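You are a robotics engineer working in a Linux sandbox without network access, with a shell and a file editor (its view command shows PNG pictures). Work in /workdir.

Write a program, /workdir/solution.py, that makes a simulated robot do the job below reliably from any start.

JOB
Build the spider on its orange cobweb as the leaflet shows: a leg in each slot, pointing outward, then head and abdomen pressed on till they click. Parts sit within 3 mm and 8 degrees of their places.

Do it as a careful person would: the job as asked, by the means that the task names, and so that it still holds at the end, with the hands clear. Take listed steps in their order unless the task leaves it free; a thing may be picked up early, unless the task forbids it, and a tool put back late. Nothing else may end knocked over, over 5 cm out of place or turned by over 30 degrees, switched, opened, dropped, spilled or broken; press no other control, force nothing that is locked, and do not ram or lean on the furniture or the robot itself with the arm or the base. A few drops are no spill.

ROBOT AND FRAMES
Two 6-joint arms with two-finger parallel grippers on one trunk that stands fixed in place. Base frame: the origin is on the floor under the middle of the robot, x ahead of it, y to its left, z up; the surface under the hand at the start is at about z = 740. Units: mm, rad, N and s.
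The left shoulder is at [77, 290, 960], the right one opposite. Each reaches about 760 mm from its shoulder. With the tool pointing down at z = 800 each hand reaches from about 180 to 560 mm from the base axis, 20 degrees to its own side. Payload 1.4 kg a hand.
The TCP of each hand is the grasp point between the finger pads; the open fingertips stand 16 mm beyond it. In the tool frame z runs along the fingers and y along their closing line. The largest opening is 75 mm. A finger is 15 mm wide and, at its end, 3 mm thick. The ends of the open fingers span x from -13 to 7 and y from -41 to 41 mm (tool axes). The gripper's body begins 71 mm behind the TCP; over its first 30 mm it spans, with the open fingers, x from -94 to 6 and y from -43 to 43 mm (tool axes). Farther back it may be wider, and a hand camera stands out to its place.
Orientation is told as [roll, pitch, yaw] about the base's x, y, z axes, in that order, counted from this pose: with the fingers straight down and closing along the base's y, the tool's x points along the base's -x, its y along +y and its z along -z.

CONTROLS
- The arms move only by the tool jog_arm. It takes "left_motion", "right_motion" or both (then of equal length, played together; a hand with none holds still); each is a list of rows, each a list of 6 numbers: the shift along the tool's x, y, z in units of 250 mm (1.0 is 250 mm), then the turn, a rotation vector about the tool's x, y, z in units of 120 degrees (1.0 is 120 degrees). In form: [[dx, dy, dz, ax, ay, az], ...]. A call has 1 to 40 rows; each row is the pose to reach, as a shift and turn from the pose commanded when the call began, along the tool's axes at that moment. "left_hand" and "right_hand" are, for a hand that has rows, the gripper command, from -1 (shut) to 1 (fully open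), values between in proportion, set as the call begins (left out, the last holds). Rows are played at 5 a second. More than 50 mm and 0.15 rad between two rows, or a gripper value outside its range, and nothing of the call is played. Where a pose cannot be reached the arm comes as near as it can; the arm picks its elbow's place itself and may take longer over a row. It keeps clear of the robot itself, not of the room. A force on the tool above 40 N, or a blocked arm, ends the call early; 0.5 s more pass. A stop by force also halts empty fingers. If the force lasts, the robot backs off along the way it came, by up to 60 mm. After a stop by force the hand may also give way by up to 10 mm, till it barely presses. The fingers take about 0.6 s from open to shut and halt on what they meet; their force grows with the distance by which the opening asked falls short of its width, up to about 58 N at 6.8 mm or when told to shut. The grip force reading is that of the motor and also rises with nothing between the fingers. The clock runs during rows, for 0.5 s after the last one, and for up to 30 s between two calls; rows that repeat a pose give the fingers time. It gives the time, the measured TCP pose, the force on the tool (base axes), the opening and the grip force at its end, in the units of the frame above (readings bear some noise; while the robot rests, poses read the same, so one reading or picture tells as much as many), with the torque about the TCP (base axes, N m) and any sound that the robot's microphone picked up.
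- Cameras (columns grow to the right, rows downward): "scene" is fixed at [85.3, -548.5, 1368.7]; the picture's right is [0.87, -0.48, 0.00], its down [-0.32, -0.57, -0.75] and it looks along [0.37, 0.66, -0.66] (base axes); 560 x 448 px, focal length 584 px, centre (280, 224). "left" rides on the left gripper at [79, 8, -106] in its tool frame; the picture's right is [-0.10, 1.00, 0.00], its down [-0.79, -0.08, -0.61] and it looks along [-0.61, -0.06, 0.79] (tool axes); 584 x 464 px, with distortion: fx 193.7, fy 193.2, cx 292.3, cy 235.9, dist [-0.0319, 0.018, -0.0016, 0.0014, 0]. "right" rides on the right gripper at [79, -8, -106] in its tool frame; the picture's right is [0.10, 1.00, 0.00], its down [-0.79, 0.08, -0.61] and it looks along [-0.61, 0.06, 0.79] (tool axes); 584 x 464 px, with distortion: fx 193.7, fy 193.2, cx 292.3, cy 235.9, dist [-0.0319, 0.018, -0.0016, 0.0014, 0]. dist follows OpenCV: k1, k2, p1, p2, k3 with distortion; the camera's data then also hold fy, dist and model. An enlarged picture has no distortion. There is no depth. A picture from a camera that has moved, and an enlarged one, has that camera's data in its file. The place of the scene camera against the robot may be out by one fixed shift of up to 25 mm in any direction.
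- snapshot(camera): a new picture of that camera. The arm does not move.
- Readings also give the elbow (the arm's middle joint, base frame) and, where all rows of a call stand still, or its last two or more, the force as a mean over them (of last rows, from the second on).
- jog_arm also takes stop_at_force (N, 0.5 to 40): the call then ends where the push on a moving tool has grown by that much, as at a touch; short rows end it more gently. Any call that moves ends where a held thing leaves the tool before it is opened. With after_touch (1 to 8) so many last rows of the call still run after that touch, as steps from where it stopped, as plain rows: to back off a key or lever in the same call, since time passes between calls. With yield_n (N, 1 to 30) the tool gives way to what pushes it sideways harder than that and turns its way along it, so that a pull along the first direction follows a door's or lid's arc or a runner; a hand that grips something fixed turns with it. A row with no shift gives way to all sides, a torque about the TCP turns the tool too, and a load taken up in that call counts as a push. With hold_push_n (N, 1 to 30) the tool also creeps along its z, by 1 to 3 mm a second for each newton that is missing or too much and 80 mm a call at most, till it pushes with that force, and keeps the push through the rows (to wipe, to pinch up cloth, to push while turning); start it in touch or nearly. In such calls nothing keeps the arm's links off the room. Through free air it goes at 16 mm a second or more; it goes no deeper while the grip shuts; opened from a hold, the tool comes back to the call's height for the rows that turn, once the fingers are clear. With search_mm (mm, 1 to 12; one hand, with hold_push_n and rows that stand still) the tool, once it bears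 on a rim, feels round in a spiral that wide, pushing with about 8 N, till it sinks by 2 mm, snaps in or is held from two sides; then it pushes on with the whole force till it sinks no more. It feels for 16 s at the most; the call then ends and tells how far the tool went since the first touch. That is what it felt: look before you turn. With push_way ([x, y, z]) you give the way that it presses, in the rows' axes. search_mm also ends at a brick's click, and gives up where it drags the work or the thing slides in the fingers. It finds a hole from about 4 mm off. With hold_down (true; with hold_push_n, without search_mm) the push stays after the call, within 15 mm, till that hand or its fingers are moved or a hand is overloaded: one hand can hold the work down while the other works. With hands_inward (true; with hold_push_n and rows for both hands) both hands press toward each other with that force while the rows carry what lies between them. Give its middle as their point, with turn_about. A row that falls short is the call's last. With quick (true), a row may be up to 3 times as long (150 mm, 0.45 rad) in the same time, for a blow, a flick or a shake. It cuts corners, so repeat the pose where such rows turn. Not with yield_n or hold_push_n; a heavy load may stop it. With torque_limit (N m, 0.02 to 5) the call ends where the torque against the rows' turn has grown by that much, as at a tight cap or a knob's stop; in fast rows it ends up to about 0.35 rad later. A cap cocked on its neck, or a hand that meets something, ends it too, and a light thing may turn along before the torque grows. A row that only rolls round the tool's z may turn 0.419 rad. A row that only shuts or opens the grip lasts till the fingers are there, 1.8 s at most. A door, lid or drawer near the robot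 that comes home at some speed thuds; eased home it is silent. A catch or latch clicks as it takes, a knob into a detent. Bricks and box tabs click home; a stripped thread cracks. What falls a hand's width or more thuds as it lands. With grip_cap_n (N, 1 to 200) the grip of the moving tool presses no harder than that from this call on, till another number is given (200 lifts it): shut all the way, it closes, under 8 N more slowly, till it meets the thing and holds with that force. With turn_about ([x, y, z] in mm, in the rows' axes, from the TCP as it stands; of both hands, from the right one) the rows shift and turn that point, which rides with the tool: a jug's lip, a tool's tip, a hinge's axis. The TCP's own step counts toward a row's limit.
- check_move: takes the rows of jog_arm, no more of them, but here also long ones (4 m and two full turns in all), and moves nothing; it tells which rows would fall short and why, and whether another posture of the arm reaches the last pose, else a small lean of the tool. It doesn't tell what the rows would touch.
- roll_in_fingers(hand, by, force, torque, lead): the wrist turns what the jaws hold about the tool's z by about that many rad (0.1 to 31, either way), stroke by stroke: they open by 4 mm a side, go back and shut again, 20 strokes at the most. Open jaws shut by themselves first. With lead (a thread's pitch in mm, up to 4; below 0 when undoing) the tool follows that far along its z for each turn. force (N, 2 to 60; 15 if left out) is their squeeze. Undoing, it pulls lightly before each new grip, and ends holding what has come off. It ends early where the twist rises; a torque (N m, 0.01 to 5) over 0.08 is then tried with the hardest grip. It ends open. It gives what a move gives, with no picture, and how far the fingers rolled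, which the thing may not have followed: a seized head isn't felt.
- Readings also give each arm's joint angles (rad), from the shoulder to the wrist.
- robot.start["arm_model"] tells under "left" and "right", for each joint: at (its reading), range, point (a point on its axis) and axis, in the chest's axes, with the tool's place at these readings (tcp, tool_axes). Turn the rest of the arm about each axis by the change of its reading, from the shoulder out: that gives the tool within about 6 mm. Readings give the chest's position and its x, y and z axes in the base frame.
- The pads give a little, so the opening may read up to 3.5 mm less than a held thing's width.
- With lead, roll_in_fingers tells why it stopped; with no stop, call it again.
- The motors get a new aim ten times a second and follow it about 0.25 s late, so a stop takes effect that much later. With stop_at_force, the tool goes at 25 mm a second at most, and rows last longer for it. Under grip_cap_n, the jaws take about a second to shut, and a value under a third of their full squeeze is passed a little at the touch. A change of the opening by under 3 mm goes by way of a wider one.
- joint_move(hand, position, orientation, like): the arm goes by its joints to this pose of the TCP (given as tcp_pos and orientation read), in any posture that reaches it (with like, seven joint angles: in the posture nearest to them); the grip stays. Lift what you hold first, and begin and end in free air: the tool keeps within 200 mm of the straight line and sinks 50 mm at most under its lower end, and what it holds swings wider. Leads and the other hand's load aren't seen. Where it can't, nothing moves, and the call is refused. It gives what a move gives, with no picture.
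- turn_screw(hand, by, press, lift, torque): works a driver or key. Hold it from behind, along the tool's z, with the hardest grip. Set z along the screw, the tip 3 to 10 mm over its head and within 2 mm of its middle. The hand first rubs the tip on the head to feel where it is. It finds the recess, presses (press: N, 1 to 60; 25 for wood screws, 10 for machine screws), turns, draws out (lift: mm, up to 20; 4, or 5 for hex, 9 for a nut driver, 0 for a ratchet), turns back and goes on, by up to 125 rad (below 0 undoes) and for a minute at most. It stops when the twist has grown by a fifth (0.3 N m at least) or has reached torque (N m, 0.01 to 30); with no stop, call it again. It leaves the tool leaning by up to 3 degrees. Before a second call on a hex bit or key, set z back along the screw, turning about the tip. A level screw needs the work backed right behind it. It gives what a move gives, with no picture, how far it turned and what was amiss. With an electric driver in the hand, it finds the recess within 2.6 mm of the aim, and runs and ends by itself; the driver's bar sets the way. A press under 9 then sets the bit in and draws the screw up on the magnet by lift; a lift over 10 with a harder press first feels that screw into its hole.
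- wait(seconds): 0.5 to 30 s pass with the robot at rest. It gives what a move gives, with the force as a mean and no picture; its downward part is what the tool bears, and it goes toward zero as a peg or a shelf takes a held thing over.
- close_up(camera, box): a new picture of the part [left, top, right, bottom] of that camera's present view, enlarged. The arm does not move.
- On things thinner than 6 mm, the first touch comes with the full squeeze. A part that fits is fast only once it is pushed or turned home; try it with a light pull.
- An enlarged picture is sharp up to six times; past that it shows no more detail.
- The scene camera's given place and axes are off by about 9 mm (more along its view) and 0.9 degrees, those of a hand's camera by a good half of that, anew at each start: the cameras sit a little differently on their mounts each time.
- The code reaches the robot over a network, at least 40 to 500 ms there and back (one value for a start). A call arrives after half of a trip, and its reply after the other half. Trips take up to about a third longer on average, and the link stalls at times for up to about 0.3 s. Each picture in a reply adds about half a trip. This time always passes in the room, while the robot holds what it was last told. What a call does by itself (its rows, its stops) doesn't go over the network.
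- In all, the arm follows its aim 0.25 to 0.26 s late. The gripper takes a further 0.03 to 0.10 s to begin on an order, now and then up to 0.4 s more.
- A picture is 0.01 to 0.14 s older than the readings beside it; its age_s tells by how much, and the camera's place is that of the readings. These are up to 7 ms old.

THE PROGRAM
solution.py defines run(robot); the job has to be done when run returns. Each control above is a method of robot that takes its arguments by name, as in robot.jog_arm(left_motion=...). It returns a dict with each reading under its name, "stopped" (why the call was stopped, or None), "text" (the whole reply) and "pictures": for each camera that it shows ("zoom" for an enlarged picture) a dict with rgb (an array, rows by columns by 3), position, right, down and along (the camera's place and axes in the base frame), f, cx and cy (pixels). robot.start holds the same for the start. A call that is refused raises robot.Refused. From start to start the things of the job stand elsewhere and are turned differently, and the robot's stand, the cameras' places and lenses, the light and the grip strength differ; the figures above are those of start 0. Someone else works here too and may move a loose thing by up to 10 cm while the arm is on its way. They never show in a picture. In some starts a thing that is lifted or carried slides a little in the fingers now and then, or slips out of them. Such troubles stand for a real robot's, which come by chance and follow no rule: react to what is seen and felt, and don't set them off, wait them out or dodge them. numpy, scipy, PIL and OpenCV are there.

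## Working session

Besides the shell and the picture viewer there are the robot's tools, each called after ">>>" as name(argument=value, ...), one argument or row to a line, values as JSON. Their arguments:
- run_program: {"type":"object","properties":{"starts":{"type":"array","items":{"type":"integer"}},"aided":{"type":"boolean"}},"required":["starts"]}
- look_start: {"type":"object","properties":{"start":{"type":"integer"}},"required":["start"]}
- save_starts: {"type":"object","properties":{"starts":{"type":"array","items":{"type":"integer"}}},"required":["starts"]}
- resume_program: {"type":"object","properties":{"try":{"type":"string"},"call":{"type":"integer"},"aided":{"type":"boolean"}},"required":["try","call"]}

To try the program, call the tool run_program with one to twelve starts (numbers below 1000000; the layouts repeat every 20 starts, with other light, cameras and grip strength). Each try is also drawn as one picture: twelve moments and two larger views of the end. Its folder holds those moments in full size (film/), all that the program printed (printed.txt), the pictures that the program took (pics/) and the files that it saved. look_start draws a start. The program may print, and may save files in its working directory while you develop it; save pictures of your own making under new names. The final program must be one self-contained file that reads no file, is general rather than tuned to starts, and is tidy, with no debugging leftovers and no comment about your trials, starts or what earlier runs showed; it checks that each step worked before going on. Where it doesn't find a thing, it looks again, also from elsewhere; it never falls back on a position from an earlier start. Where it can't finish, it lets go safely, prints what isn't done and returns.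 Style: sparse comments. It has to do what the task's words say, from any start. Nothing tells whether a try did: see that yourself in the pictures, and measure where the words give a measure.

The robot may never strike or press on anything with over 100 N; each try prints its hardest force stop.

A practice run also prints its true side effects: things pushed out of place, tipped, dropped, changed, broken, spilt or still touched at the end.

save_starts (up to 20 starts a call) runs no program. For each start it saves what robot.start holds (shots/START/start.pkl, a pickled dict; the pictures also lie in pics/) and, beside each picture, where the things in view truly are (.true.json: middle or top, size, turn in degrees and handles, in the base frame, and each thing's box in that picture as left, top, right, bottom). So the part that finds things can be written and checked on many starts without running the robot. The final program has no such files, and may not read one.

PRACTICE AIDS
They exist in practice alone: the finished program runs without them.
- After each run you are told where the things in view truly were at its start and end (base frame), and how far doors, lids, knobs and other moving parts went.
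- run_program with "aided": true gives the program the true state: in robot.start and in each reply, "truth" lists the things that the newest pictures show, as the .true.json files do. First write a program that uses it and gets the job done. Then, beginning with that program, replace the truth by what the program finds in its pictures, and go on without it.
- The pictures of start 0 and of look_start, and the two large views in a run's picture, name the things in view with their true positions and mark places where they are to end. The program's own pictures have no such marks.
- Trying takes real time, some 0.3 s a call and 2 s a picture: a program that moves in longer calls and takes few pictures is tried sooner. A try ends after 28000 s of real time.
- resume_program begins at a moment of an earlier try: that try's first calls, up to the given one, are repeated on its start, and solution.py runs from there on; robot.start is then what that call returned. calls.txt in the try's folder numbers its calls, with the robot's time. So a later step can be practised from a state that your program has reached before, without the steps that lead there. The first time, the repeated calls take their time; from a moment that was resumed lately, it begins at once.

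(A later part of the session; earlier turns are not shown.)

```bash
cd /workdir && cat src/i_build.py
```

```text
# ---------------------------------------------------------------- handling

SLOT_DEPTH = DISC - PLATE - TAB[0][2]
BERTH_DEPTH = RACK[1][2] - TAB[0][2]
PEG_DEPTH = PEG - NECK
NUDGES = ((0, 0), (0, 0), (-1, 0), (1, 0), (0, 0), (0, 1), (0, -1), (-2, 0), (2, 0))
SKINS = {"head": HEAD, "abdomen": ABDOMEN}
ALONG_PADS = np.array([1, 0, 1, 0, 1, 0])


class Hold:
    """A thing in a hand, with its pose in the tool's axes."""

    def __init__(self, arm, name, T):
        self.arm, self.name, self.T = arm, name, T
        self.slot, self.passable, self.sure, self.tries = None, False, False, 0

    @property
    def place(self):
        return self.arm.tool @ self.T

    @property
    def ray(self):
        """The camera's line of sight to it, in its own axes."""
        return unit(15 * EZ - (inv(self.T) @ self.arm.mount)[:3, 3])

    def sideways(self, mm):
        cov = np.diag(spread(0.1, 0.1) ** 2)
        cov[:3, :3] += mm ** 2 * (np.eye(3) - np.outer(self.ray, self.ray))
        return cov

    def doubt(self, mm, deg):
        """It can slide along the pads and turn about their closing line; a round part also about its own axis."""
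        across = np.outer(self.T[1, :3], self.T[1, :3])
        cov = np.zeros((6, 6))
        cov[:3, :3] = mm ** 2 * (np.eye(3) - across) + 0.5 ** 2 * across
        cov[3:, 3:] = (deg ** 2 * (across + 3 * np.outer(EZ, EZ)) + 0.5 ** 2 * np.eye(3)) * DEG ** 2
        return cov


def between_pads(arm, T, G):
    """Pose in the hand of a leg seen at T, once the pads have squared it up to the grasp G."""
    return inv(twist(untwist(inv(T @ G) @ arm.tool) * ALONG_PADS)) @ inv(G)


class Handler(Planner):
    def __init__(self, robot):
        super().__init__(robot)
        self.hold, self.view = None, None

    def over_web(self):
        """Points of all that stands on the stand or is held, in the stand's axes."""
        X = [apply(LEG_SEATS[s], LEG_BULK) for s in self.filled] + [apply(SEATS[n], SKINS[n]) for n in self.fitted]
        if self.hold:
            X.append(apply(inv(self.things["web"]) @ self.hold.place, SKINS.get(self.hold.name, LEG_BULK)))
        return np.vstack(X + [np.zeros((0, 3))])

    def see(self, arm, name, at, radius, mm):
        """Takes a picture and tells where the charted thing is in it, expecting it within mm."""
        self.view = arm.picture(at, radius)
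        T = inv(arm.camera) @ self.things[name]
        if name in PARTS:
            r = settle_part(self.view, name, T, spread((10, 10, 0.6), (0.7, 0.7, 15)), mm)
        elif name == "stray":
            r = search(self.view, leg_model, T, spread(3, 2), mm)
        else:
            model = rack_model(self.racked[name]) if name in RACKS else screened(web_and_slots, self.over_web())
            r = search(self.view, model, T, spread(8, 1.5), mm, enough=0.7)
            if r.share < 0.4:
                r = search(self.view, model, T, spread(16, 3), 35, (0, -5, 5), 3, 0.6)
        say(name, '%.2f %d' % (r.share, r.hits), untwist(inv(T) @ r.T) / spread(1, 1))
        # The web's pattern repeats, so one that has been shifted is looked for anew.
        moved = name == "web" and norm((inv(T) @ r.T)[:2, 3]) > max(mm, 15)
        if moved or r.share < (0.3 if name in RACKS else 0.4):
            if name not in RACKS:
                del self.things[name]
            raise Trouble(f"the {name} is not where it was")
        if name in Chart.MARKS:
            self.chart.sighted(arm, name, r)
        else:
            self.chart.put(name, arm.camera @ r.T)
        return arm.camera @ r.T

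    def leg_shows(self, arm, T):
        dark = colour_at(self.view, inv(arm.camera) @ T, LEG_SPINE[8:], lambda c: ramp(bright(c), 130, 100))
        say('leg shows', len(dark), dark.mean() if len(dark) else 0)
        return len(dark) < 5 or dark.mean() > 0.5

    def in_hand(self, model, sigma, mm):
        """Fits the held thing in the last picture."""
        arm = self.hold.arm
        T = inv(arm.mount) @ self.hold.T
        r = search(self.view, model, T, sigma, mm)
        if self.hold.name in PARTS:
            r = fit(self.view, lambda eye: model(eye, "any"), r.T, sigma, reaches=(5, 4, 3, 3))
        say('in hand', '%.2f %d' % (r.share, r.hits), untwist(inv(T) @ r.T) / spread(1, 1), arm.width)
        r.T = arm.mount @ r.T
        return r

    def clasp(self, arm, name):
        arm.grip(0)
        if not -4 < arm.width - WIDTH[name] < 3:
            raise Trouble(f"the grip on the {name} reads {arm.width:.0f} mm")
        arm.clasped = arm.width

    def take_leg(self, arm, rack, y, G):
        berth = pose(y * EY)
        leg = self.things[rack] @ berth
        arm.travel(leg @ G, 26)
        arm.hover(leg @ G, 50)
        leg = self.see(arm, rack, apply(leg, (8, -y / 3, 22)), 85, 14) @ berth
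        if not self.leg_shows(arm, leg):
            self.racked[rack].remove(y)
            raise Trouble("a leg is missing from its rack")
        arm.lower(shifted(leg @ G, 36 * EZ), leg @ G)
        self.clasp(arm, "leg")
        leg = self.see(arm, rack, apply(leg, (8, 0, 22)), 60, 4) @ berth
        self.racked[rack].remove(y)
        self.hold = Hold(arm, "leg", between_pads(arm, leg, G))
        self.hold.sure = True
        say('held', untwist(G @ self.hold.T) / spread(1, 1), arm.width)
        arm.rise(26)

    def take(self, arm, name, G):
        T = self.things[name]
        radius = 100 if name == "web" else 50
        arm.travel(T @ G, WIDTH[name] + 16)
        arm.hover(T @ G, 65 if name == "web" else 50)
        seen = self.see(arm, name, apply(T, 15 * EZ), radius, 20)
        if abs(heading(inv(T) @ seen)) > 12 * DEG or norm((seen - T)[:2, 3]) > 28:
            raise Trouble(f"the {name} stands otherwise than charted")
        T = seen
        del self.things[name]
        arm.lower(shifted(T @ G, 36 * EZ), T @ G)
        self.clasp(arm, name)
        if name == "web":
            self.things[name] = T
            T = self.see(arm, name, apply(T, 15 * EZ), radius, 5)
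            return inv(arm.tool) @ T
        self.hold = Hold(arm, name, inv(arm.tool) @ T)
        self.hold.T[1, 3] = 0
        arm.rise(50)
        self.view = arm.picture(apply(self.hold.place, 15 * EZ), 45)
        self.hold.T = self.in_hand(MODELS[name], self.hold.doubt(3, 2), 5).T
        say('held', untwist(G @ self.hold.T) / spread(1, 1), arm.width)
        return self.hold.T

    def set_down(self, arm, name, held, goal, opening):
        if name == "web":
            arm.move(shifted(arm.aim, 7 * EZ), shifted(goal @ inv(held), 7 * EZ), step=10)
        else:
            arm.travel(goal @ inv(held))
            arm.lower(arm.eased(shifted(goal @ inv(held), 36 * EZ), 0.04), shifted(goal @ inv(held), 9 * EZ))
        for _ in range(3):
            arm.press(4, 8)
            if arm.load > 3.5:
                break
        say('set down', fmt(arm.tool @ held), arm.load, arm.width)
        self.chart.put(name, arm.tool @ held)
        self.leave(arm, opening)

    def leave(self, arm, opening):
        arm.let_go(opening)
        self.hold = None
        arm.rise(48)

    def carry(self, name, goal):
        space = self.space(name, extra=[self.legs_on(self.things["web"])])
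        merit = self.merit(name, goal, space, 12, self.merit(name, self.things[name], space, 16))
        if merit.max() < 0.1:
            raise Trouble(f"found no way to move the {name}")
        arm, G = self.best(name, merit)
        say('CARRY', name, arm.name, fmt(self.things[name]), fmt(goal), '%.0f' % (lean_of(G) / DEG))
        self.make_way(arm)
        held = self.take(arm, name, G)
        self.things.pop(name, None)
        self.set_down(arm, name, held, goal, WIDTH[name] + 12)
        self.see(arm, name, apply(self.things[name], 15 * EZ), 100 if name == "web" else 50, 8)

    def put_aside(self):
        """Sets the held thing down on a free place, from which it can be taken afresh."""
        hold, web = self.hold, self.things["web"]
        name, here, opening = hold.name if hold.name in PARTS else "stray", hold.place, WIDTH[hold.name] + 12
        edgewise = name == "stray" and abs(hold.T[1, 1]) > 0.7
        if name in PARTS:
            here, wanted = levelled(here), self.seat_merit(name, web)
        else:
            # A leg held by its flat sides is let go leaning, so that it keels over.
            R = facing(0) @ rot(EX * 25 * DEG) @ hold.T[:3, :3] if edgewise else rot(EX * np.pi / 2 * -np.sign(hold.T[2, 1]))
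            here = pose((330, here[1, 3], TABLE - (LEG_BULK @ R[2]).min()), R)
            wanted, opening = (1.0, 60) if edgewise else (1.0 * PASSABLE, opening)
        take = np.zeros((2, len(GRASPS[name])))
        take[self.arms.index(hold.arm), np.argmin([norm(untwist(hold.T @ G) / spread(10, 10)) for G in GRASPS[name]])] = 1
        goal = self.parking(name, here, take, wanted, web)
        say('ASIDE', name, fmt(goal), edgewise)
        self.make_way(hold.arm)
        self.set_down(hold.arm, name, hold.T, goal, opening)
        if edgewise:
            del self.things[name]

    def lay_down(self):
        arm = self.hold.arm
        for _ in range(6):
            arm.press(4, 20)
            if arm.load > 3.5:
                break
        self.leave(arm, 60)

    def insert(self, base, seat, depth):
        """Brings the held thing down over its seat on base till it has entered."""
        def goal(gap, nudge=(0, 0)):
            return shifted(T @ seat @ pose((*nudge, 0)), (depth + gap) * EZ) @ inv(hold.T)

        def miss(nudge):
            return norm(apply(inv(T @ seat) @ hold.place, TAB[0][2] * EZ * leg)[:2] - nudge)

        def height():
            return (inv(T @ seat) @ hold.place)[2, 3]

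        hold, T, clicks = self.hold, self.things[base], self.link.clicks
        arm, leg = hold.arm, hold.name == "leg"
        arm.travel(goal(0))
        T = self.see(arm, base, apply(T @ seat, (0, 0, 20)), 110, 20)
        if leg:
            r = self.in_hand(tab_model, hold.sideways(1.0), 2.5)
            if r.share > 0.6:
                hold.T = r.T
        else:
            r = self.in_hand(MODELS[hold.name], hold.doubt(3, 3), 6)
            if r.share > 0.5 and norm(untwist(inv(hold.T) @ r.T) / spread(2.5, 5)) > 1:
                hold.T = r.T
        arm.lower(arm.eased(goal(50)), arm.eased(goal(28)))
        T = self.see(arm, base, apply(hold.place, (0, 0, 8 if leg else -10)), 65 if leg else 80, 8)
        arm.lower(goal(6), step=6)
        for nudge in NUDGES:
            T = self.see(arm, base, apply(hold.place, (0, 0, 8 if leg else 0)), 50 if leg else 70, 4)
            if miss((0, 0)) > 7:
                raise Trouble(f"the {hold.name} is not over its seat")
            for _ in range(4):
                arm.move(goal(3, nudge), step=4)
                if miss(nudge) < 0.9:
                    break
            say('aimed', nudge, untwist(inv(T @ seat) @ hold.place) / spread(1, 1))
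            arm.press(4, 11 if leg else 8)
            say('DOWN', untwist(inv(T @ seat) @ hold.place) / spread(1, 1), arm.reading("contact_force"), self.link.clicks > clicks)
            if base == "web":
                self.chart.loosen(base, 3, 2)
            if height() > depth + 8:
                raise Trouble(f"something is in the way of the {hold.name}")
            if (2 < height() < depth - 2) if leg else self.link.clicks == clicks and height() < depth + 2:
                arm.press(8 if leg else 12, 6)
                say('MORE', height(), arm.load)
            if self.link.clicks > clicks or height() < depth - (6 if leg else 5):
                return
            if leg and abs(height() - depth + 0.8) > 3:
                raise Trouble("the leg has slid in the fingers")
            arm.move(goal(6), step=4)
        raise Trouble(f"the {hold.name} would not go in")


# ---------------------------------------------------------------- getting back a fallen leg

# Where the left camera goes, counted from what it looks at; the right one mirrors it.
VANTAGES = ((-40, 190, 280), (-40, 40, 320), (-180, 110, 270))


class Retriever(Handler):
    def tour(self, vantages, back=0.0):
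        """Pictures from several sides with their cameras' poses: of the stand, or of the table that far short of it."""
        shots = []
        for arm in self.arms:
            self.make_way(arm)
            for offset in vantages:
                web = self.things["web"][:3, 3]
                target = np.maximum(web - back * EX, (270, -np.inf, TABLE))
                arm.move(arm.overhead(arm.aim), arm.vantage(target, np.multiply(offset, (1, arm.side, 1))), step=35, opening=75)
                camera = arm.camera
                if not back:
                    seen = self.see(arm, "web", web + 15 * EZ, 125, 20)
                    camera = self.things["web"] @ inv(seen) @ arm.camera
                    shots.append((self.view, camera, self.things["web"]))
                shots.append((arm.picture(), camera, self.things["web"]))
        return [(view, self.things["web"] @ inv(web) @ camera) for view, camera, web in shots]

    def count_legs(self, shots):
        self.filled = []
        for slot, seat in enumerate(self.things["web"] @ LEG_SEATS):
            r = fit_shots(shots, leg_model, seat, (0.7,))
            say('inspect', slot, '%.2f' % r.share, untwist(inv(seat) @ r.T) / spread(1, 1))
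            if r.share > 0.38 and at_home(seat, r.T):
                self.filled.append(slot)

    def lost(self):
        return max(0, 8 - len(self.filled) - sum(map(len, self.racked.values())))

    def hunt_leg(self):
        shots = []
        for vantages, back in ((VANTAGES, 0), (VANTAGES[:2], 150)):
            shots += self.tour(vantages, back)
            if not back:
                self.count_legs(shots[::2])
                if not self.lost():
                    return True
            known = [self.cloud(n) for n in self.things if n != "web"] + [self.legs_on(self.things["web"])]
            T = trace_leg(shots, np.vstack(known), self.area)
            if T is not None:
                break
        else:
            return False
        say('FOUND', fmt(T @ pose(LEG_MIDDLE)))
        for base, key, seat in self.homes():
            if at_home(self.things[base] @ seat, T):
                self.legs_in(base).append(key)
                return True
        self.things["stray"] = T
        return True

    def take_stray(self):
        T, space = self.things["stray"], self.space("stray", above=PLATE + 1)
        merit = self.merit("stray", T, space, 12, 1.0 * (lean_of(T @ GRASPS["stray"]) < 42 * DEG))
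        if merit.max() < 0.05:
            del self.things["stray"]
            raise Trouble("found no way to take the fallen leg")
        arm, G = self.best("stray", merit + (merit > 0.25) * ((STRAY_WAYS == "hip") + 0.6 * PASSABLE))
        way = STRAY_WAYS[np.argmin(np.abs(GRASPS["stray"] - G).sum((1, 2)))]
        out = self.way_out(T @ G, space)
        say('STRAY', arm.name, way, '%.2f' % merit.max(), lean_of(T @ G) / DEG, out)
        self.make_way(arm)
        arm.travel(backed(T @ G, 50), 20)
        arm.lower(arm.eased(backed(T @ G, 50), 0.04))
        T = self.see(arm, "stray", apply(T, LEG_MIDDLE), 60, 10)
        del self.things["stray"]
        arm.lower(backed(T @ G, 36), backed(T @ G, -1.5))
        say('reached', untwist(inv(T @ G) @ arm.tool) / spread(1, 1), arm.load)
        self.clasp(arm, "stray")
        self.hold = Hold(arm, "leg" if way == "hip" else "stray", between_pads(arm, T, G))
        self.hold.passable = way == arm.name
        arm.move(shifted(arm.aim, out), step=6)
        arm.rise(40)

    def hand_over(self):
        """The other hand takes the leg by its hip."""
        hold, giver = self.hold, self.hold.arm
        taker, side = self.arms[giver is self.arms[0]], giver.side
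        seats = np.array([self.things[base] @ seat for base, _, seat in self.homes()])
        slots = np.array([base == "web" for base, _, _ in self.homes()])
        merit = self.ease(seats[:, None] @ GRASPS["leg"])[self.arms.index(taker)] * (0.3 + 0.7 * slots[:, None])
        G = GRASPS["leg"][np.argmax(merit.max(0))]
        giver.move(giver.overhead(giver.aim), between_hands(side) @ inv(hold.T))
        self.view = giver.picture(apply(hold.place, LEG_MIDDLE), 55)
        r = self.in_hand(leg_model, spread(3, 4), 8)
        if r.share > 0.4:
            hold.T = r.T
        leg, shots = hold.place, []
        for across in (-105, 0):
            taker.move(leg @ G @ pose((0, across * side, -60)), opening=40)
            shots.append((taker.picture(apply(leg, LEG_MIDDLE), 65), taker.camera))
        view, camera = shots[0]
        T = camera @ search(view, leg_model, inv(camera) @ leg, spread(2, 1), 10, keep=3).T
        r = fit_shots(shots, leg_model, T, (1.5, 0.7))
        say('taker sees', '%.2f' % r.share, untwist(inv(leg) @ r.T) / spread(1, 1))
        if r.share > 0.35 and norm(apply(inv(leg) @ r.T, HIP) - HIP) < 10:
            leg = r.T
        taker.move(backed(leg @ G, 36), leg @ G, step=8)
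        self.clasp(taker, "leg")
        self.hold = Hold(taker, "leg", between_pads(taker, leg, G))
        say('held', untwist(G @ self.hold.T) / spread(1, 1), taker.width)
        giver.grip(25)
        giver.move(backed(giver.aim, 50), step=10)
        self.look_over()

    def look_over(self):
        """The other hand's camera sees from the side how the leg sits between the fingers."""
        hold, arm = self.hold, self.hold.arm
        other = self.arms[arm is self.arms[0]]
        leg = between_hands(other.side)
        arm.move(arm.overhead(arm.aim), leg @ inv(hold.T))
        other.move(backed(leg @ BY_SHIN[other.side < 0][2], 55), opening=75)
        view, tool = other.picture(apply(hold.place, (28, 0, 42)), 75), inv(other.camera) @ arm.tool
        side = np.sign(inv(tool)[1, 3])
        finger = search(view, finger_side(arm.width, side), tool, spread(4, 1.5), 16, keep=3)
        guesses = [finger.T @ pose(R=rot(EY * turn * DEG)) @ hold.T for turn in (0, -10, 10)]
        r = max((search(view, leg_ends, T, spread((10, 2, 10), (1, 8, 1)), 24, keep=3) for T in guesses), key=lambda r: r.hits)
        in_plane = spread((4, 0.01, 4), (0.01, 3, 0.01))
        finger = fit(view, finger_side(arm.width, side), r.T @ twist(untwist(inv(r.T) @ finger.T @ hold.T) * ALONG_PADS) @ inv(hold.T), in_plane)
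        say('SIDE', '%.2f %.2f' % (finger.share, r.share), untwist(inv(hold.T) @ inv(finger.T) @ r.T) / spread(1, 1))
        self.side_view = view, tool, hold.T, arm.width
        if finger.share > 0.4 and r.share > 0.35 and not hold.sure:
            hold.T = inv(finger.T) @ r.T
        hold.sure = True
        other.park()


def between_hands(side):
    """Where a leg is held up, with its flat side to the arm on that side."""
    R = rot(EZ * -10 * side * DEG) @ rot(EY * -15 * DEG) @ rot(EX * 50 * side * DEG)
    return pose((415, 30 * side, 915), R) @ pose(-LEG_MIDDLE)


def at_home(seat, T):
    return np.linalg.norm(apply(inv(seat) @ T, LEG_SPINE) - LEG_SPINE, axis=1).max() < 3.5


# ---------------------------------------------------------------- the job

class Builder(Retriever):
    def __init__(self, robot):
        super().__init__(robot)
        self.arranged, self.inspected, self.unfound = False, False, 0

    def acquaint(self):
        """Lets each arm see its own rack and the web from where it will work."""
        for arm in self.arms[::-1]:
            self.make_way(arm)
            rack = max(RACKS, key=lambda n: self.things[n][1, 3] * arm.side)
            for name, W in ((rack, self.things[rack] @ pose((10, 0, 115), facing(0))),
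                            ("web", pose(self.things["web"][:3, 3] + [-15, 0, 125], facing(-arm.side * 70 * DEG)))):
                arm.move(arm.overhead(arm.aim), arm.eased(W))
                self.see(arm, name, self.things[name][:3, 3] + 15 * EZ, 105, 30)
        self.area = self.extent()
        say(*[n + fmt(T) for n, T in self.things.items()])

    def arrange(self):
        """Moves the stand to where the arms reach all of it, clearing its way first."""
        goal = self.stand_place()
        if goal is not self.things["web"]:
            for name in PARTS:
                if self.in_lane(name, goal):
                    self.carry(name, self.aside(name, goal))
            self.carry("web", goal)
        self.arranged = True

    def fetch_leg(self):
        merit, slot, rack, y, arm, G = min(self.leg_plan(self.things["web"]), key=lambda step: step[1])
        say('LEG', arm.name, y, slot, '%.2f %.0f' % (merit, lean_of(G) / DEG))
        self.make_way(arm)
        self.take_leg(arm, rack, y, G)
        self.hold.slot = slot

    def fit_leg(self):
        """Into its slot; failing that into another slot, a berth of a rack, or onto the table."""
        hold, arm, homes = self.hold, self.hold.arm, self.homes()
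        if not hold.sure:
            self.look_over()
        hold.sure = False
        ease = self.ease(np.array([self.things[base] @ seat @ inv(hold.T) for base, _, seat in homes]))[self.arms.index(arm)]
        rank = [e + (base == "web") * (hold.tries < 3) * ((e > FAIR) + 2 * (key == hold.slot and e > 0.15))
                for e, (base, key, _) in zip(ease, homes)]
        if ease.max() < 0.1:
            return self.put_aside()
        base, key, seat = homes[int(np.argmax(rank))]
        say('INTO', base, key)
        self.insert(base, seat, SLOT_DEPTH if base == "web" else BERTH_DEPTH)
        arm.let_go(14)
        self.hold = None
        self.legs_in(base).append(key)
        arm.rise(48)
        leg = self.see(arm, base, apply(self.things[base] @ seat, (15, 0, 30)), 70, 5) @ seat
        if not self.leg_shows(arm, leg):
            self.legs_in(base).remove(key)
            raise Trouble("the leg did not stay where it was put")

    def inspect(self):
        """Looks the legs over before the head shuts them in."""
        self.count_legs(self.tour(VANTAGES[:1])[::2])
        self.inspected = True

    def fetch_part(self, name):
        web = self.things["web"]
        merit = self.merit(name, self.things[name], self.space(name), 16, self.seat_merit(name, web))
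        if merit.max() < FAIR:
            return self.carry(name, self.aside(name, web))
        arm, G = self.best(name, merit)
        say('PART', name, arm.name, '%.2f %.0f' % (merit.max(), lean_of(G) / DEG))
        self.make_way(arm)
        self.take(arm, name, G)

    def fit_part(self):
        name, arm, clicks = self.hold.name, self.hold.arm, self.link.clicks
        self.insert("web", SEATS[name], PEG_DEPTH)
        for force in (18, 24, 30, 30, 0, 20, 30, 30, 0, 30, 30):
            if self.link.clicks > clicks:
                break
            if force:
                arm.press(force, 6)
            else:
                # Opening lets it right itself on the peg.
                arm.let_go(WIDTH[name] + 6)
                self.clasp(arm, name)
            say('PRESS', force, untwist(inv(self.things["web"] @ SEATS[name]) @ self.hold.place) / spread(1, 1), arm.reading("contact_force"), self.link.clicks > clicks)
        arm.let_go(WIDTH[name] + 6)
        self.hold = None
        if self.link.clicks > clicks:
            self.fitted.append(name)
        arm.rise(48)
        if name not in self.fitted:
            raise Trouble(f"the {name} did not click")
        T = self.see(arm, "web", apply(self.things["web"] @ SEATS[name], (0, 0, 0)), 80, 5) @ SEATS[name]
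        T = inv(arm.camera) @ T
        r = search(self.view, MODELS[name], T, spread(3, 4), 5)
        say('CHECK', '%.2f' % r.share, untwist(inv(T) @ r.T) / spread(1, 1))
        if r.share < 0.25:
            self.fitted.remove(name)
            raise Trouble(f"the {name} did not stay on the stand")

    def undone(self):
        return [f"{8 - len(self.filled)} of the legs"] * (len(self.filled) < 8) + [n for n in PARTS if n not in self.fitted]

    def place_held(self):
        hold = self.hold
        hold.tries += 1
        self.make_way(hold.arm)
        if hold.tries > (3 if hold.name == "leg" else 2) or (hold.name == "stray" and not hold.passable):
            return self.put_aside()
        {"leg": self.fit_leg, "stray": self.hand_over}.get(hold.name, self.fit_part)()

    def step(self):
        loose = [n for n in PARTS if n not in self.fitted]
        self.survey(["web", *RACKS] + [n for n in loose if not (self.hold and self.hold.name == n)])
        if self.area is None:
            return self.acquaint()
        if self.hold:
            return self.place_held()
        if "stray" in self.things:
            return self.take_stray()
        racked = any(self.racked.values())
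        if self.lost() > self.unfound * racked:
            self.unfound = 0 if self.hunt_leg() else self.lost()
            if self.unfound:
                raise Lost("could not find a leg that is missing")
        elif not self.arranged or self.worth(self.things["web"]) < 0.2:
            self.arrange()
        elif racked:
            self.fetch_leg()
        elif not self.inspected:
            self.inspect()
        else:
            self.fetch_part(loose[0])

    def recover(self):
        """Opens any hand that is not meant to hold something, and lifts both clear."""
        if self.hold and (self.hold.arm.emptied or self.hold.arm.clasped is None):
            say('DROPPED', self.hold.name)
            self.hold = None
        for arm in self.arms:
            if not (self.hold and self.hold.arm is arm):
                arm.clasped = None
                if arm.reading("gripper_force") > 15:
                    arm.let_go(arm.width + 8)
            if arm.tool[2, 3] < CRUISE - 10:
                arm.move(arm.overhead(arm.aim), step=10)

    def attempt(self, action):
        try:
            action()
            return True
        except Trouble as trouble:
            print("Setback:", trouble)
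            say('TROUBLE', trouble)
            self.setbacks += trouble.weight
            if action != self.recover and not self.attempt(self.recover):
                self.attempt(self.recover)
            return False

    def build(self):
        for _ in range(100):
            if not self.undone() or self.setbacks > 18:
                break
            self.attempt(self.step)
        for _ in range(3):
            if self.hold and "web" in self.things:
                self.attempt(self.put_aside)
        if self.hold:
            self.attempt(self.lay_down)
        for arm in self.arms:
            self.attempt(arm.park)
```

```bash
cd /workdir && cat src/a_geom.py src/b_fit.py src/c_models.py
```

```text
import itertools

import cv2
import numpy as np
from scipy.ndimage import gaussian_filter, gaussian_filter1d, map_coordinates
from scipy.optimize import linear_sum_assignment
from scipy.spatial import cKDTree
from scipy.spatial.transform import Rotation

TABLE = 740.0
HANDS = ("left", "right")
DOWN = np.diag([-1.0, 1.0, -1.0])
DEG = np.pi / 180
EX, EY, EZ = np.eye(3)


# ---------------------------------------------------------------- geometry

def rot(v):
    return cv2.Rodrigues(np.asarray(v, float))[0]


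def rotvec(R):
    return Rotation.from_matrix(R[:3, :3]).as_rotvec()


def pose(p=(0, 0, 0), R=None):
    T = np.eye(4)
    T[:3, 3] = p
    if R is not None:
        T[:3, :3] = R
    return T


def flat(x, y, yaw, z=TABLE):
    return pose((x, y, z), rot(EZ * yaw))


def inv(T):
    return pose(-T[:3, :3].T @ T[:3, 3], T[:3, :3].T)


def apply(T, X):
    return np.asarray(X, float) @ T[:3, :3].T + T[:3, 3]


def twist(v):
    return pose(v[:3], rot(v[3:]))


def untwist(T):
    return np.r_[T[:3, 3], rotvec(T)]


def shifted(T, d):
    return pose(d) @ T


def backed(T, mm):
    return T @ pose(-mm * EZ)


def heading(T):
    return np.arctan2(T[1, 0] - T[0, 1], T[0, 0] + T[1, 1])


def tilt(T):
    return np.arccos(np.clip(T[2, 2], -1, 1))


def levelled(T, z=TABLE):
    return flat(T[0, 3], T[1, 3], heading(T), z)


def wrap(a):
    return (a + np.pi) % (2 * np.pi) - np.pi


def unit(v):
    return v / (np.linalg.norm(v, axis=-1, keepdims=True) + 1e-12)


def norm(v):
    return float(np.linalg.norm(v))


def facing(yaw, lean=0.0):
    """Tool axes with the hand camera looking along yaw and the fingers leaning that way."""
    return rot(EZ * yaw) @ rot(-EY * lean) @ DOWN


def ramp(x, a, b):
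    return np.clip((x - a) / (b - a), 0, 1)


def spread(mm, deg):
    return np.r_[np.broadcast_to(mm, 3), np.broadcast_to(deg, 3) * DEG].astype(float)


# ---------------------------------------------------------------- fitting outlines to pictures

def camera_pose(pic):
    u, _, v = np.linalg.svd(np.array([pic["right"], pic["down"], pic["along"]], float).T)
    return pose(pic["position"], u @ v)


class View:
    def __init__(self, pic, gain=1.0):
        self.rgb = np.asarray(pic["rgb"], np.float32) * np.float32(gain)
        self.h, self.w = self.rgb.shape[:2]
        self.f = np.array([pic["f"], pic.get("fy", pic["f"])], float)
        self.c = np.array([pic["cx"], pic["cy"]], float) - 0.5
        self.dist = np.array(pic["dist"], float) if pic.get("dist") is not None else None
        self.mask = None

    def project(self, X):
        X = np.asarray(X, float)
        p = X[..., :2] / np.maximum(X[..., 2:], 1.0)
        if self.dist is not None:
            k1, k2, p1, p2 = self.dist[:4]
            x, y = p[..., 0], p[..., 1]
            r2 = np.minimum(x * x + y * y, 6.0)
            g = 1 + k1 * r2 + k2 * r2 * r2
            p = np.stack([x * g + 2 * p1 * x * y + p2 * (r2 + 2 * x * x),
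                          y * g + p1 * (r2 + 2 * y * y) + 2 * p2 * x * y], -1)
        return p * self.f + self.c

    def rays(self, uv):
        uv = np.asarray(uv, float)
        X = np.concatenate([(uv - self.c) / self.f, np.ones(uv.shape[:-1] + (1,))], -1)
        for _ in range(0 if self.dist is None else 8):
            X[..., :2] += (uv - self.project(X)) / self.f
        return X

    def inside(self, uv, margin=2):
        ok = (uv >= margin).all(-1) & (uv[..., 0] < self.w - 1 - margin) & (uv[..., 1] < self.h - 1 - margin)
        if self.mask is not None:
            i = np.clip(np.round(uv), 0, [self.w - 1, self.h - 1]).astype(int)
            ok &= self.mask[i[..., 1], i[..., 0]] == 0
        return ok

    def sample(self, uv):
        m = np.asarray(uv, np.float32).reshape(len(uv), -1, 2)
        return cv2.remap(self.rgb, m, None, cv2.INTER_LINEAR).reshape(uv.shape[:-1] + (3,))


def bright(c):
    return np.maximum(np.maximum(c[..., 0], c[..., 1]), c[..., 2])


def orange(c):
    r, g, b = c[..., 0] + 3, c[..., 1], c[..., 2]
    return ramp(g / r, 0.74, 0.66) * ramp(b / r, 0.58, 0.48) * ramp(r, 45, 70) * ramp(g - b, 2, 10)


def purple(c):
    r, g, b = c[..., 0], c[..., 1] + 3, c[..., 2]
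    return ramp(b / g, 1.2, 1.45) * ramp(r / g, 0.95, 1.1) * ramp(b, 25, 40)


def lime(c):
    r, g, b = c[..., 0] + 3, c[..., 1] + 3, c[..., 2]
    return ramp(g / r, 0.74, 0.82) * ramp(b / g, 0.8, 0.66) * ramp(g, 45, 65)


def wood(c):
    r, g, b = c[..., 0] + 3, c[..., 1], c[..., 2]
    return ramp(b / r, 0.72, 0.62) * ramp(r, 50, 70) * ramp(g / r, 0.5, 0.58)


def slide(P, k):
    return np.roll(P, -k, 1)


def thread_line(P, scale):
    k = int(np.clip(round(0.9 * scale + 1), 2, 7))
    a, b = slide(P, -k), slide(P, k)
    red = gaussian_filter1d(P[..., 0], 0.2 * k, axis=1)
    dip = 1 - 2 * red / (a[..., 0] + b[..., 0] + 1)
    return dip * ramp(dip, 0.0, 0.06) * np.minimum(orange(a), orange(b)) * 2


def contrast_edge(within):
    def response(P, scale):
        d = np.linalg.norm(slide(P, -1) - slide(P, 1), axis=-1)
        a, b = slide(P, -3), slide(P, 3)
        return d / (bright(a) + bright(b) + 30) * 2 * within(a, b)
    return response


def blackness(a, b):
    return ramp(bright(a), 125, 95) * ramp(bright(b) / (bright(a) + 5), 1.1, 1.5)


def duskiness(a, b):
    inner, outer = (a[..., 2] + 2) / (a[..., 1] + 3), (b[..., 2] + 2) / (b[..., 1] + 3)
    return ramp(inner, 0.88, 1.05) * np.maximum(ramp(inner / outer, 1.04, 1.2), ramp(bright(b) / (bright(a) + 5), 1.3, 1.7))


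EDGES = {
    "thread": thread_line,
    "orange": contrast_edge(lambda a, b: orange(a) * (1 - orange(b))),
    "purple": contrast_edge(lambda a, b: purple(a) * (1 - purple(b))),
    "dusky": contrast_edge(duskiness),
    "lime": contrast_edge(lambda a, b: lime(a) * (1 - lime(b))),
    "wood": contrast_edge(lambda a, b: wood(a) * ramp(bright(b), 50, 70)),
    "black": contrast_edge(blackness),
    "any": contrast_edge(lambda a, b: 1.0),
}


def marks(X, along, out, kind):
    """Outline points with their direction along the edge and a direction across it, outward."""
    X = np.asarray(X, float).reshape(-1, 3)
    return X, np.broadcast_to(along, X.shape), np.broadcast_to(out, X.shape), kind


def segment(a, b, out, kind, gap=1.5, trim=0.5):
    a, b = np.asarray(a, float), np.asarray(b, float)
    n = norm(b - a)
    t = np.linspace(trim, n - trim, max(2, int(round(n / gap)))) / n
    return marks(a + t[:, None] * (b - a), (b - a) / n, np.asarray(out, float), kind)


def merged(groups):
    kinds = sorted({g[3] for g in groups})
    return [tuple(np.vstack([g[i] for g in groups if g[3] == k]) for i in range(3)) + (k,) for k in kinds]


def normals(view, T, X, along, out):
    uv = view.project(apply(T, X))
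    t = unit(view.project(apply(T, X + 0.1 * along)) - uv)
    n = np.stack([t[:, 1], -t[:, 0]], 1)
    flip = ((view.project(apply(T, X + 0.1 * out)) - uv) * n).sum(1) < 0
    return uv, np.where(flip[:, None], -n, n)


def responses(view, T, model, reach):
    """Edge strength along the normal of every outline point that lies in the picture."""
    got = []
    for X, along, out, kind in model(inv(T)[:3, 3]):
        uv, n = normals(view, T, X, along, out)
        depth = apply(T, X)[:, 2]
        ok = view.inside(uv, 4) & (depth > 20)
        if ok.sum() < 2:
            continue
        X, uv, n = X[ok], uv[ok], n[ok]
        s = np.arange(-reach - 8, reach + 9.0)
        line = uv[:, None] + s[None, :, None] * n[:, None]
        t = np.stack([-n[:, 1], n[:, 0]], 1)[:, None]
        P = (view.sample(line - t) + view.sample(line) + view.sample(line + t)) / 3
        R = EDGES[kind](gaussian_filter1d(P, 0.7, axis=1), view.f[0] / np.median(depth[ok]))
        got.append((X, uv, n, (np.maximum(R, 0) * view.inside(line))[:, 8:-8]))
    return [np.concatenate(g) for g in zip(*got)] if got else None


def peaks(R, reach):
    s = np.arange(-reach, reach + 1.0)
    top = (R >= slide(R, 1)) & (R > slide(R, -1))
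    top[:, [0, -1]] = False
    i = np.argmax(top * np.sqrt(R) * np.exp(-0.5 * (s / (0.7 * reach)) ** 2), 1).clip(1, 2 * reach - 1)
    row = np.arange(len(R))
    a, b, c = R[row, i - 1], R[row, i], R[row, i + 1]
    d = s[i] + np.clip(0.5 * (a - c) / np.minimum(a - 2 * b + c, -1e-6), -1, 1)
    return d, ramp(b, 0.03, 0.15) * top[row, i]


def slopes(view, T, X, n):
    base = view.project(apply(T, X))
    steps = np.diag([0.01] * 3 + [1e-4] * 3)
    return np.stack([((view.project(apply(T @ twist(e), X)) - base) * n).sum(1) / e.sum() for e in steps], 1)


class Fit:
    def __init__(self, T, hits=0.0, count=1, cov=None):
        self.T, self.hits, self.count, self.share, self.cov = T, hits, count, hits / max(count, 1), cov


def fit(view, model, T, sigma, prior=None, reaches=(12, 8, 5, 3, 3)):
    """Pose of model in the camera. sigma is the doubt of prior, along the model's own axes."""
    prior = T if prior is None else prior
    weight = np.linalg.inv(sigma) if np.ndim(sigma) == 2 else np.diag(sigma ** -2.0)
    for reach in reaches:
        got = responses(view, T, model, reach)
        if got is None:
            return Fit(T)
        X, uv, n, R = got
        d, w0 = peaks(R, reach)
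        J, off, x = slopes(view, T, X, n), untwist(inv(prior) @ T), np.zeros(6)
        trust = min(1.0, 60.0 / len(X)) / (0.2 * reach) ** 2
        for scale in np.geomspace(reach, max(0.25 * reach, 0.7), 6):
            w = w0 / (1 + ((d - J @ x) / scale) ** 2) ** 2 * trust
            H = J.T @ (J * w[:, None]) + weight
            x = np.linalg.solve(H, J.T @ (w * d) - weight @ off)
        T = T @ twist(x)
    return Fit(T, float((w0 * (np.abs(d - J @ x) < 1.0)).sum()), len(X), np.linalg.inv(H))


def sweep(view, model, T, reach, keep=3):
    """Poses, turned about the camera, at which the outline lies best on the picture's edges."""
    got = responses(view, T, model, int(1.5 * reach) + 2)
    if got is None:
        return [T]
    X, uv, n, R = got
    R = gaussian_filter1d(np.minimum(R, 0.25), 1.2 + reach / 25, axis=1)
    g = np.arange(-reach, reach + 1.0, max(1, reach // 20))
    shifts = np.stack(np.meshgrid(g, g), -1).reshape(-1, 2)
    pick = np.arange(len(X))[::max(1, len(X) // 300)]
    score = R[pick, np.round(shifts @ n[pick].T).astype(int) + R.shape[1] // 2].sum(1)
    middle, found = uv.mean(0), []
    for _ in range(keep):
        best = shifts[np.argmax(score)]
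        score[np.linalg.norm(shifts - best, axis=1) < max(5, reach / 4)] = -1
        a, b = unit(view.rays([middle, middle + best]))
        found.append(pose(R=rot(np.cross(a, b))) @ T)
    return found


def search(view, model, T, sigma, mm, turns=(0,), keep=2, enough=2.0):
    """Like fit, from a guess that may be mm off and turned by any of turns (degrees)."""
    reach = int(np.clip(mm * view.f[0] / max(norm(T[:3, 3]), 50), 4, 90))
    best = Fit(T)
    for turn in turns:
        for S in sweep(view, model, T @ flat(0, 0, turn * DEG, 0), reach, keep):
            best = max(best, fit(view, model, S, sigma, T), key=lambda r: r.hits)
            if best.share > enough:
                return best
    return best


# ---------------------------------------------------------------- the kit's parts (mm, origin on the table)

PLATE, DISC, NECK, PEG = 4.0, 23.75, 31.3, 40.5
POST_Y, POST = 62.0, 15.6
SLOT_R = 25.0
SLOTS = np.radians([230, 198, 166, 134, -50, -18, 14, 46])


def circle(r, z, n=48, phase=0.0):
    a = phase + 2 * np.pi * np.arange(n) / n
    return np.c_[r * np.cos(a), r * np.sin(a), np.full(n, float(z))]


def ring_marks(r, z, kind, n=48):
    u = circle(1, 0, n)
    return marks(circle(r, z, n), np.cross(EZ, u), u, kind)


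def polygon(V, kind, gap, trim=1.0):
    return [segment(a, b, np.cross(b - a, EZ), kind, gap, trim) for a, b in zip(V, np.roll(V, -1, 0))]


def chosen(group, ok):
    return group[0][ok], group[1][ok], group[2][ok], group[3]


def behind_body(X, eye):
    hidden = np.zeros(len(X), bool)
    for y, r, top in ((0, 36, DISC), (0, 17.5, NECK), (0, 8, PEG), (POST_Y, 13.5, POST), (POST_Y, 8, POST + 9)):
        a = X[:, :2] - [0, y]
        d = (eye[:2] - X[:, :2]) * np.clip((top - X[:, 2]) / (eye[2] - X[:, 2]), 0, 1)[:, None]
        s = np.clip(-(a * d).sum(1) / ((d * d).sum(1) + 1e-9), 0, 1)
        hidden |= (np.linalg.norm(a + s[:, None] * d, axis=1) < r) & (X[:, 2] < top - 1)
    return hidden


def web_threads():
    groups, sag = [], 1 - np.array([0, 0.116, 0.169, 0.169, 0.116, 0])
    for a in (15 + 30 * np.arange(12)) * DEG:
        u = np.array([np.cos(a), np.sin(a), 0])
        r = (np.arange(3, 7)[:, None] + [0.3, 0.55, 0.75]).reshape(-1, 1) * 94 / 7
        groups.append(marks(r * u + PLATE * EZ, u, np.cross(EZ, u), "thread"))
        b = a + np.arange(6) * 6 * DEG
        for r in np.arange(3, 8) * 94 / 7:
            V = np.c_[r * sag * np.cos(b), r * sag * np.sin(b), np.full(6, PLATE)]
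            d = unit(np.diff(V, axis=0))
            groups.append(marks((V[1:] + V[:-1]) / 2, d, np.cross(EZ, d), "thread"))
    return merged(groups)[0]


THREADS = web_threads()
RIM = merged(polygon(circle(100, PLATE, 12, 15 * DEG), "orange", 8, 5))[0]
SLOT_RIMS = merged([g for a in SLOTS for g in polygon(
    np.array([[-5.3, -3.3, DISC], [5.3, -3.3, DISC], [5.3, 3.3, DISC], [-5.3, 3.3, DISC]]) @ rot(EZ * a).T
    + SLOT_R * rot(EZ * a)[:, 0], "any", 2.5)])[0]


def disc_edge(eye):
    g = ring_marks(34.2, DISC, "purple")
    return chosen(g, ((eye - g[0]) * g[2]).sum(1) < 0)


def web_outline(eye):
    return [ring_marks(98.3, PLATE - 1, "orange", 90), disc_edge(eye)]


def web_model(eye):
    far = chosen(RIM, ((eye - RIM[0]) * RIM[2]).sum(1) < 0)
    return [chosen(g, ~behind_body(g[0], eye)) for g in (THREADS, far)] + [disc_edge(eye)]


def web_and_slots(eye):
    return web_model(eye) + [chosen(SLOT_RIMS, ~behind_body(SLOT_RIMS[0], eye))]


def screened(model, X):
    """The model less what lies behind the points X."""
    def visible(eye):
        screen = cKDTree(unit(X - eye))
        return [chosen(g, screen.query(unit(g[0] - eye))[0] > 2.5 / norm(eye)) for g in model(eye)]
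    return visible if len(X) else model


def silhouette(V, eye, kind, n):
    """Outline of the convex body with the corners V."""
    v = unit(V.mean(0) - eye)
    e = unit(np.cross(v, [0.3, 1, 0.1]))
    P = (V - eye) @ np.c_[e, np.cross(v, e)] / ((V - eye) @ v)[:, None]
    rim = cv2.convexHull((P * 1000).astype(np.float32), returnPoints=False).ravel()
    angle = np.arctan2(P[rim, 1], P[rim, 0])
    X = np.stack([np.interp(np.arange(n) * 2 * np.pi / n, angle, c, period=2 * np.pi) for c in V[rim].T], 1)
    Y = (X - eye) / ((X - eye) @ v)[:, None]
    along = unit(np.roll(Y, -1, 0) - np.roll(Y, 1, 0))
    return marks(X, along, np.cross(along, v), kind)


def box_edges(low, high, eye, kind, crease, gap):
    corner, groups = np.array([low, high], float), []
    for i, j, k in ((0, 1, 2), (1, 2, 0), (2, 0, 1)):
        for s, t in itertools.product((0, 1), repeat=2):
            ends = corner.copy()
            ends[:, j], ends[:, k] = corner[s, j], corner[t, k]
            m, n = np.eye(3)[j] * (2 * s - 1), np.eye(3)[k] * (2 * t - 1)
            v = unit(eye - ends.mean(0))
            if (m @ v) * (n @ v) < 0:
                groups.append(segment(*ends, m + n, kind, gap, 1.0))
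            elif crease and min(m @ v, n @ v) > 0.1:
                groups.append(segment(*ends, m + n, crease, gap, 1.0))
    return groups


def box_depth(X, low, high):
    return np.maximum(np.subtract(low, X), X - np.asarray(high)).max(-1)


# A leg's origin lies under its tab, level with its foot; x points outward.
TAB = (-4.84, -3.0, 8.5), (4.84, 3.0, 26.7)
HIP, KNEE, ANKLE, FOOT = np.array([[3.3, 0, 23.8], [30.2, 0, 59.4], [54.0, 0, 29.3], [61.7, 0, 2.2]])
LIMBS = ((HIP, KNEE, (3.95, 3.95), (4.25, 4.25)), (KNEE, ANKLE, (4.36, 3.08), (4.0, 4.0)),
         (ANKLE, FOOT, (3.14, 2.35), (3.94, 3.01)))
LEG_MIDDLE = np.array([30.0, 0, 32])
RACK = (-9.05, -77.9, 0.0), (9.05, 77.9, 18.5)
BERTHS = (-63.0, -21.0, 21.0, 63.0)
ROUNDING = 2.5


def leg_depth(X):
    d = box_depth(X, *TAB)
    for a, b, radius, half in LIMBS:
        Y = X * [1, 0, 1] - a
        t = np.clip(Y @ (b - a) / ((b - a) @ (b - a)), 0, 1)
        u = np.linalg.norm(Y - t[..., None] * (b - a), axis=-1) - np.interp(t, (0, 1), radius)
        w = np.abs(X[..., 1]) - np.interp(t, (0, 1), half)
        d = np.minimum(d, np.hypot(np.maximum(u + ROUNDING, 0), np.maximum(w + ROUNDING, 0)) - ROUNDING)
    return d


def limb_skin(m, radius, half):
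    flat_part = (np.reshape(radius, (-1, 1)) - ROUNDING) * m * [1, 0, 1] / np.sqrt(1.003 - m[:, 1:2] ** 2)
    return flat_part + (np.reshape(half, (-1, 1)) - ROUNDING) * np.tanh(m[:, 1:2] * 20) * EY + ROUNDING * m


def in_sight(group, eye, depth, start=0.0):
    X = group[0]
    line = X[:, None] + np.arange(start, 70, 2.0)[None, :, None] * unit(eye - X)[:, None]
    return chosen(group, depth(line).min(1) > -0.3)


def leg_model(eye):
    groups = box_edges(*TAB, eye, "black", None, 1.1)
    t = np.linspace(0.15, 0.85, 12)
    for a, b, radius, half in LIMBS:
        C = a + t[:, None] * (b - a)
        m = unit(np.cross(b - a, eye - C))
        for s in (m, -m):
            skin = limb_skin(s, np.interp(t, (0, 1), radius), np.interp(t, (0, 1), half))
            groups.append(marks(C + skin, unit(b - a), s, "black"))
    for c, radius, half in ((KNEE, 5.77, 4.42), (FOOT, 2.35, 3.01)):
        v = unit(eye - c)
        e = unit(np.cross(v, EY + 0.01))
        m = circle(1, 0, 16)[:, :2] @ [e, np.cross(v, e)]
        groups.append(marks(c + limb_skin(m, radius, half), np.cross(v, m), m, "black"))
    return [in_sight(merged(groups)[0], eye, leg_depth, -70)]


def tab_model(eye):
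    return [in_sight(merged(box_edges(*TAB, eye, "any", "any", 0.7))[0], eye, leg_depth, 1.0)]


def rack_model(berths):
    def model(eye):
        groups = box_edges(*RACK, eye, "wood", "wood", 3.3)
        for y in berths:
            X, along, out, kind = leg_model(eye - y * EY)[0]
            groups.append(in_sight((X + y * EY, along, out, kind), eye, lambda Y: box_depth(Y, *RACK)))
        return merged(groups)
    return model


# Head and abdomen face their -y.
QUARTER = np.linspace(0, 1.5, 16)
HEAD = np.vstack([circle(23.3, 0, 64)]
                 + [circle(23.3 * np.cos(a) ** 1.17, 12.5 + 14.5 * np.sin(a) ** 1.17, 64) for a in QUARTER])
BALL = np.vstack([circle(np.cos(a), np.sin(a), 64) for a in np.r_[-QUARTER, QUARTER]])
BELLY, BELLY_Z = np.array([25.0, 31.0, 22.46]), 19.54
ABDOMEN = BALL * (BELLY - 0.4) + BELLY_Z * EZ


def head_eye(side, azimuth, r, z, rise, radius, height):
    turn = rot(EZ * (side * azimuth - 90) * DEG)
    R = turn @ rot(EY * (90 - rise) * DEG)
    return (BALL[BALL[:, 2] >= 0][::3] * [radius, radius, height]) @ R.T + turn @ [r, 0, z], R[:, 2]


def belly_spot(y, half_x, half_y):
    S = circle(1, 0, 20) * [half_x, half_y, 0] + y * EY
    S[:, 2] = BELLY[2] * np.sqrt(1 - ((S / BELLY) ** 2).sum(1))
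    n = unit(S.mean(0) / BELLY ** 2)
    return S + BELLY_Z * EZ + 0.45 * n, n


EYES = [head_eye(s, *size) for s in (1, -1)
        for size in ((22.3, 21.57, 16.6, 41, 5.12, 3.33), (50.6, 20.12, 18.75, 49, 2.86, 2.19))]
SPOTS = [belly_spot(*s) for s in ((-16.2, 4.35, 2.59), (-5.0, 6.97, 4.49), (8.09, 8.77, 5.78), (20.24, 5.75, 3.18))]


def head_model(eye, kind="dusky"):
    eyes = [silhouette(V, eye, "lime", 20) for V, n in EYES if n @ unit(eye - V[0]) > 0.15]
    return merged([silhouette(HEAD, eye, kind, 90)] + eyes)


def abdomen_model(eye, kind="black"):
    spots = [marks(S, np.roll(S, 1, 0) - np.roll(S, -1, 0), S - S.mean(0), "orange")
             for S, n in SPOTS if n @ unit(eye - S[0]) > 0.25]
    return merged([silhouette(ABDOMEN, eye, kind, 100)] + spots)


# One finger in the tool's axes, y counted from its inner face: the edge toward the camera and the far edge.
FINGER_NEAR = np.array([[6.8, 2.63, 15.66], [7.17, 7.52, -12.83], [7.48, 18.67, -40.0], [7.7, 28.0, -62.0]])
FINGER_FAR = np.array([[-4.9, -0.07, 14.04], [-22.2, 0.38, -4.97], [-52.4, 2.47, -40.0], [-90.0, 4.0, -62.0]])


def both_fingers(V, width):
    return [(V + width / 2 * EY) * [1, s, 1] for s in (1, -1)]


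def finger_model(width):
    groups = []
    for s, near, far in zip((1, -1), both_fingers(FINGER_NEAR, width), both_fingers(FINGER_FAR, width)):
        groups += [segment(near[i], near[i + 1], s * EY, "black", 2, 1.5) for i in (0, 1)]
        groups += [segment(far[i], far[i + 1], -s * EY, "black", 2, 1.0) for i in (0, 1)]
        tip = near[0] + np.linspace(0.4, 0.6, 9)[:, None] * [-1.64, -2.63 * s, 0.34]
        groups.append(marks(tip, EY, EZ + EX, "black"))
    groups = merged(groups)
    return lambda eye: groups


def finger_side(width, side):
    """The finger on that side of the hand, seen from outside."""
    near, far = (both_fingers(V, width)[int(side < 0)] for V in (FINGER_NEAR, FINGER_FAR))
    groups = merged([segment(near[i], near[i + 1], EX, "black", 1.5, 2) for i in (0, 1)]
                    + [segment(far[1] + 0.3 * (far[2] - far[1]), far[2], -EX, "black", 1.0)])
    return lambda eye: groups


def leg_ends(eye):
    """What shows of a held leg from the side."""
    g = leg_model(eye)[0]
    return [chosen(g, (g[0][:, 0] > 33) | (g[0][:, 2] < 21))]


# ---------------------------------------------------------------- bulk, for keeping clear

def beads(V, gap):
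    return np.vstack([np.linspace(a, b, int(norm(b - a) / gap) + 2) for a, b in zip(V[:-1], V[1:])])


def lattice(x, y, z):
    return np.array(list(itertools.product(x, y, z)), float)


def hand_bulk(width):
    edges = (FINGER_NEAR, FINGER_NEAR * [1, 0, 1], FINGER_FAR, FINGER_FAR + 3 * EY, (FINGER_NEAR + FINGER_FAR) / 2)
    fingers = both_fingers(np.vstack([beads(V, 6) for V in edges]), width)
    body = lattice(np.linspace(-94, 6, 6), np.linspace(-50, 50, 6), (-68, -101))
    camera = lattice((35, 65, 100), (-28, 0, 28), (-88, -125))
    return np.vstack(fingers + [body, camera, circle(36, -170, 12) - 43 * EX])


LEG_SPINE = beads(np.array([[0, 0, 12], [0, 0, 22], HIP, KNEE, ANKLE, FOOT]), 4)
LEG_BULK = np.vstack([LEG_SPINE + 4.3 * d for d in (EX, -EX, EY, -EY, EZ)] + [KNEE + 5.8 * BALL[::97]])
RACK_BULK = lattice((-9, 0, 9), np.linspace(-78, 78, 32), (9, 18.5))
BULK = {
    "web": np.vstack([circle(r, PLATE, 2 * r // 3) for r in range(40, 101, 10)]
                     + [circle(34, 14), circle(34, DISC), circle(26, DISC), circle(17, NECK, 24), circle(7, PEG, 8),
                        circle(12, POST, 16) + POST_Y * EY, circle(7, POST + 9, 8) + POST_Y * EY]),
    "head": HEAD[::5],
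    "abdomen": ABDOMEN[::5],
    "stray": LEG_BULK,
}
```

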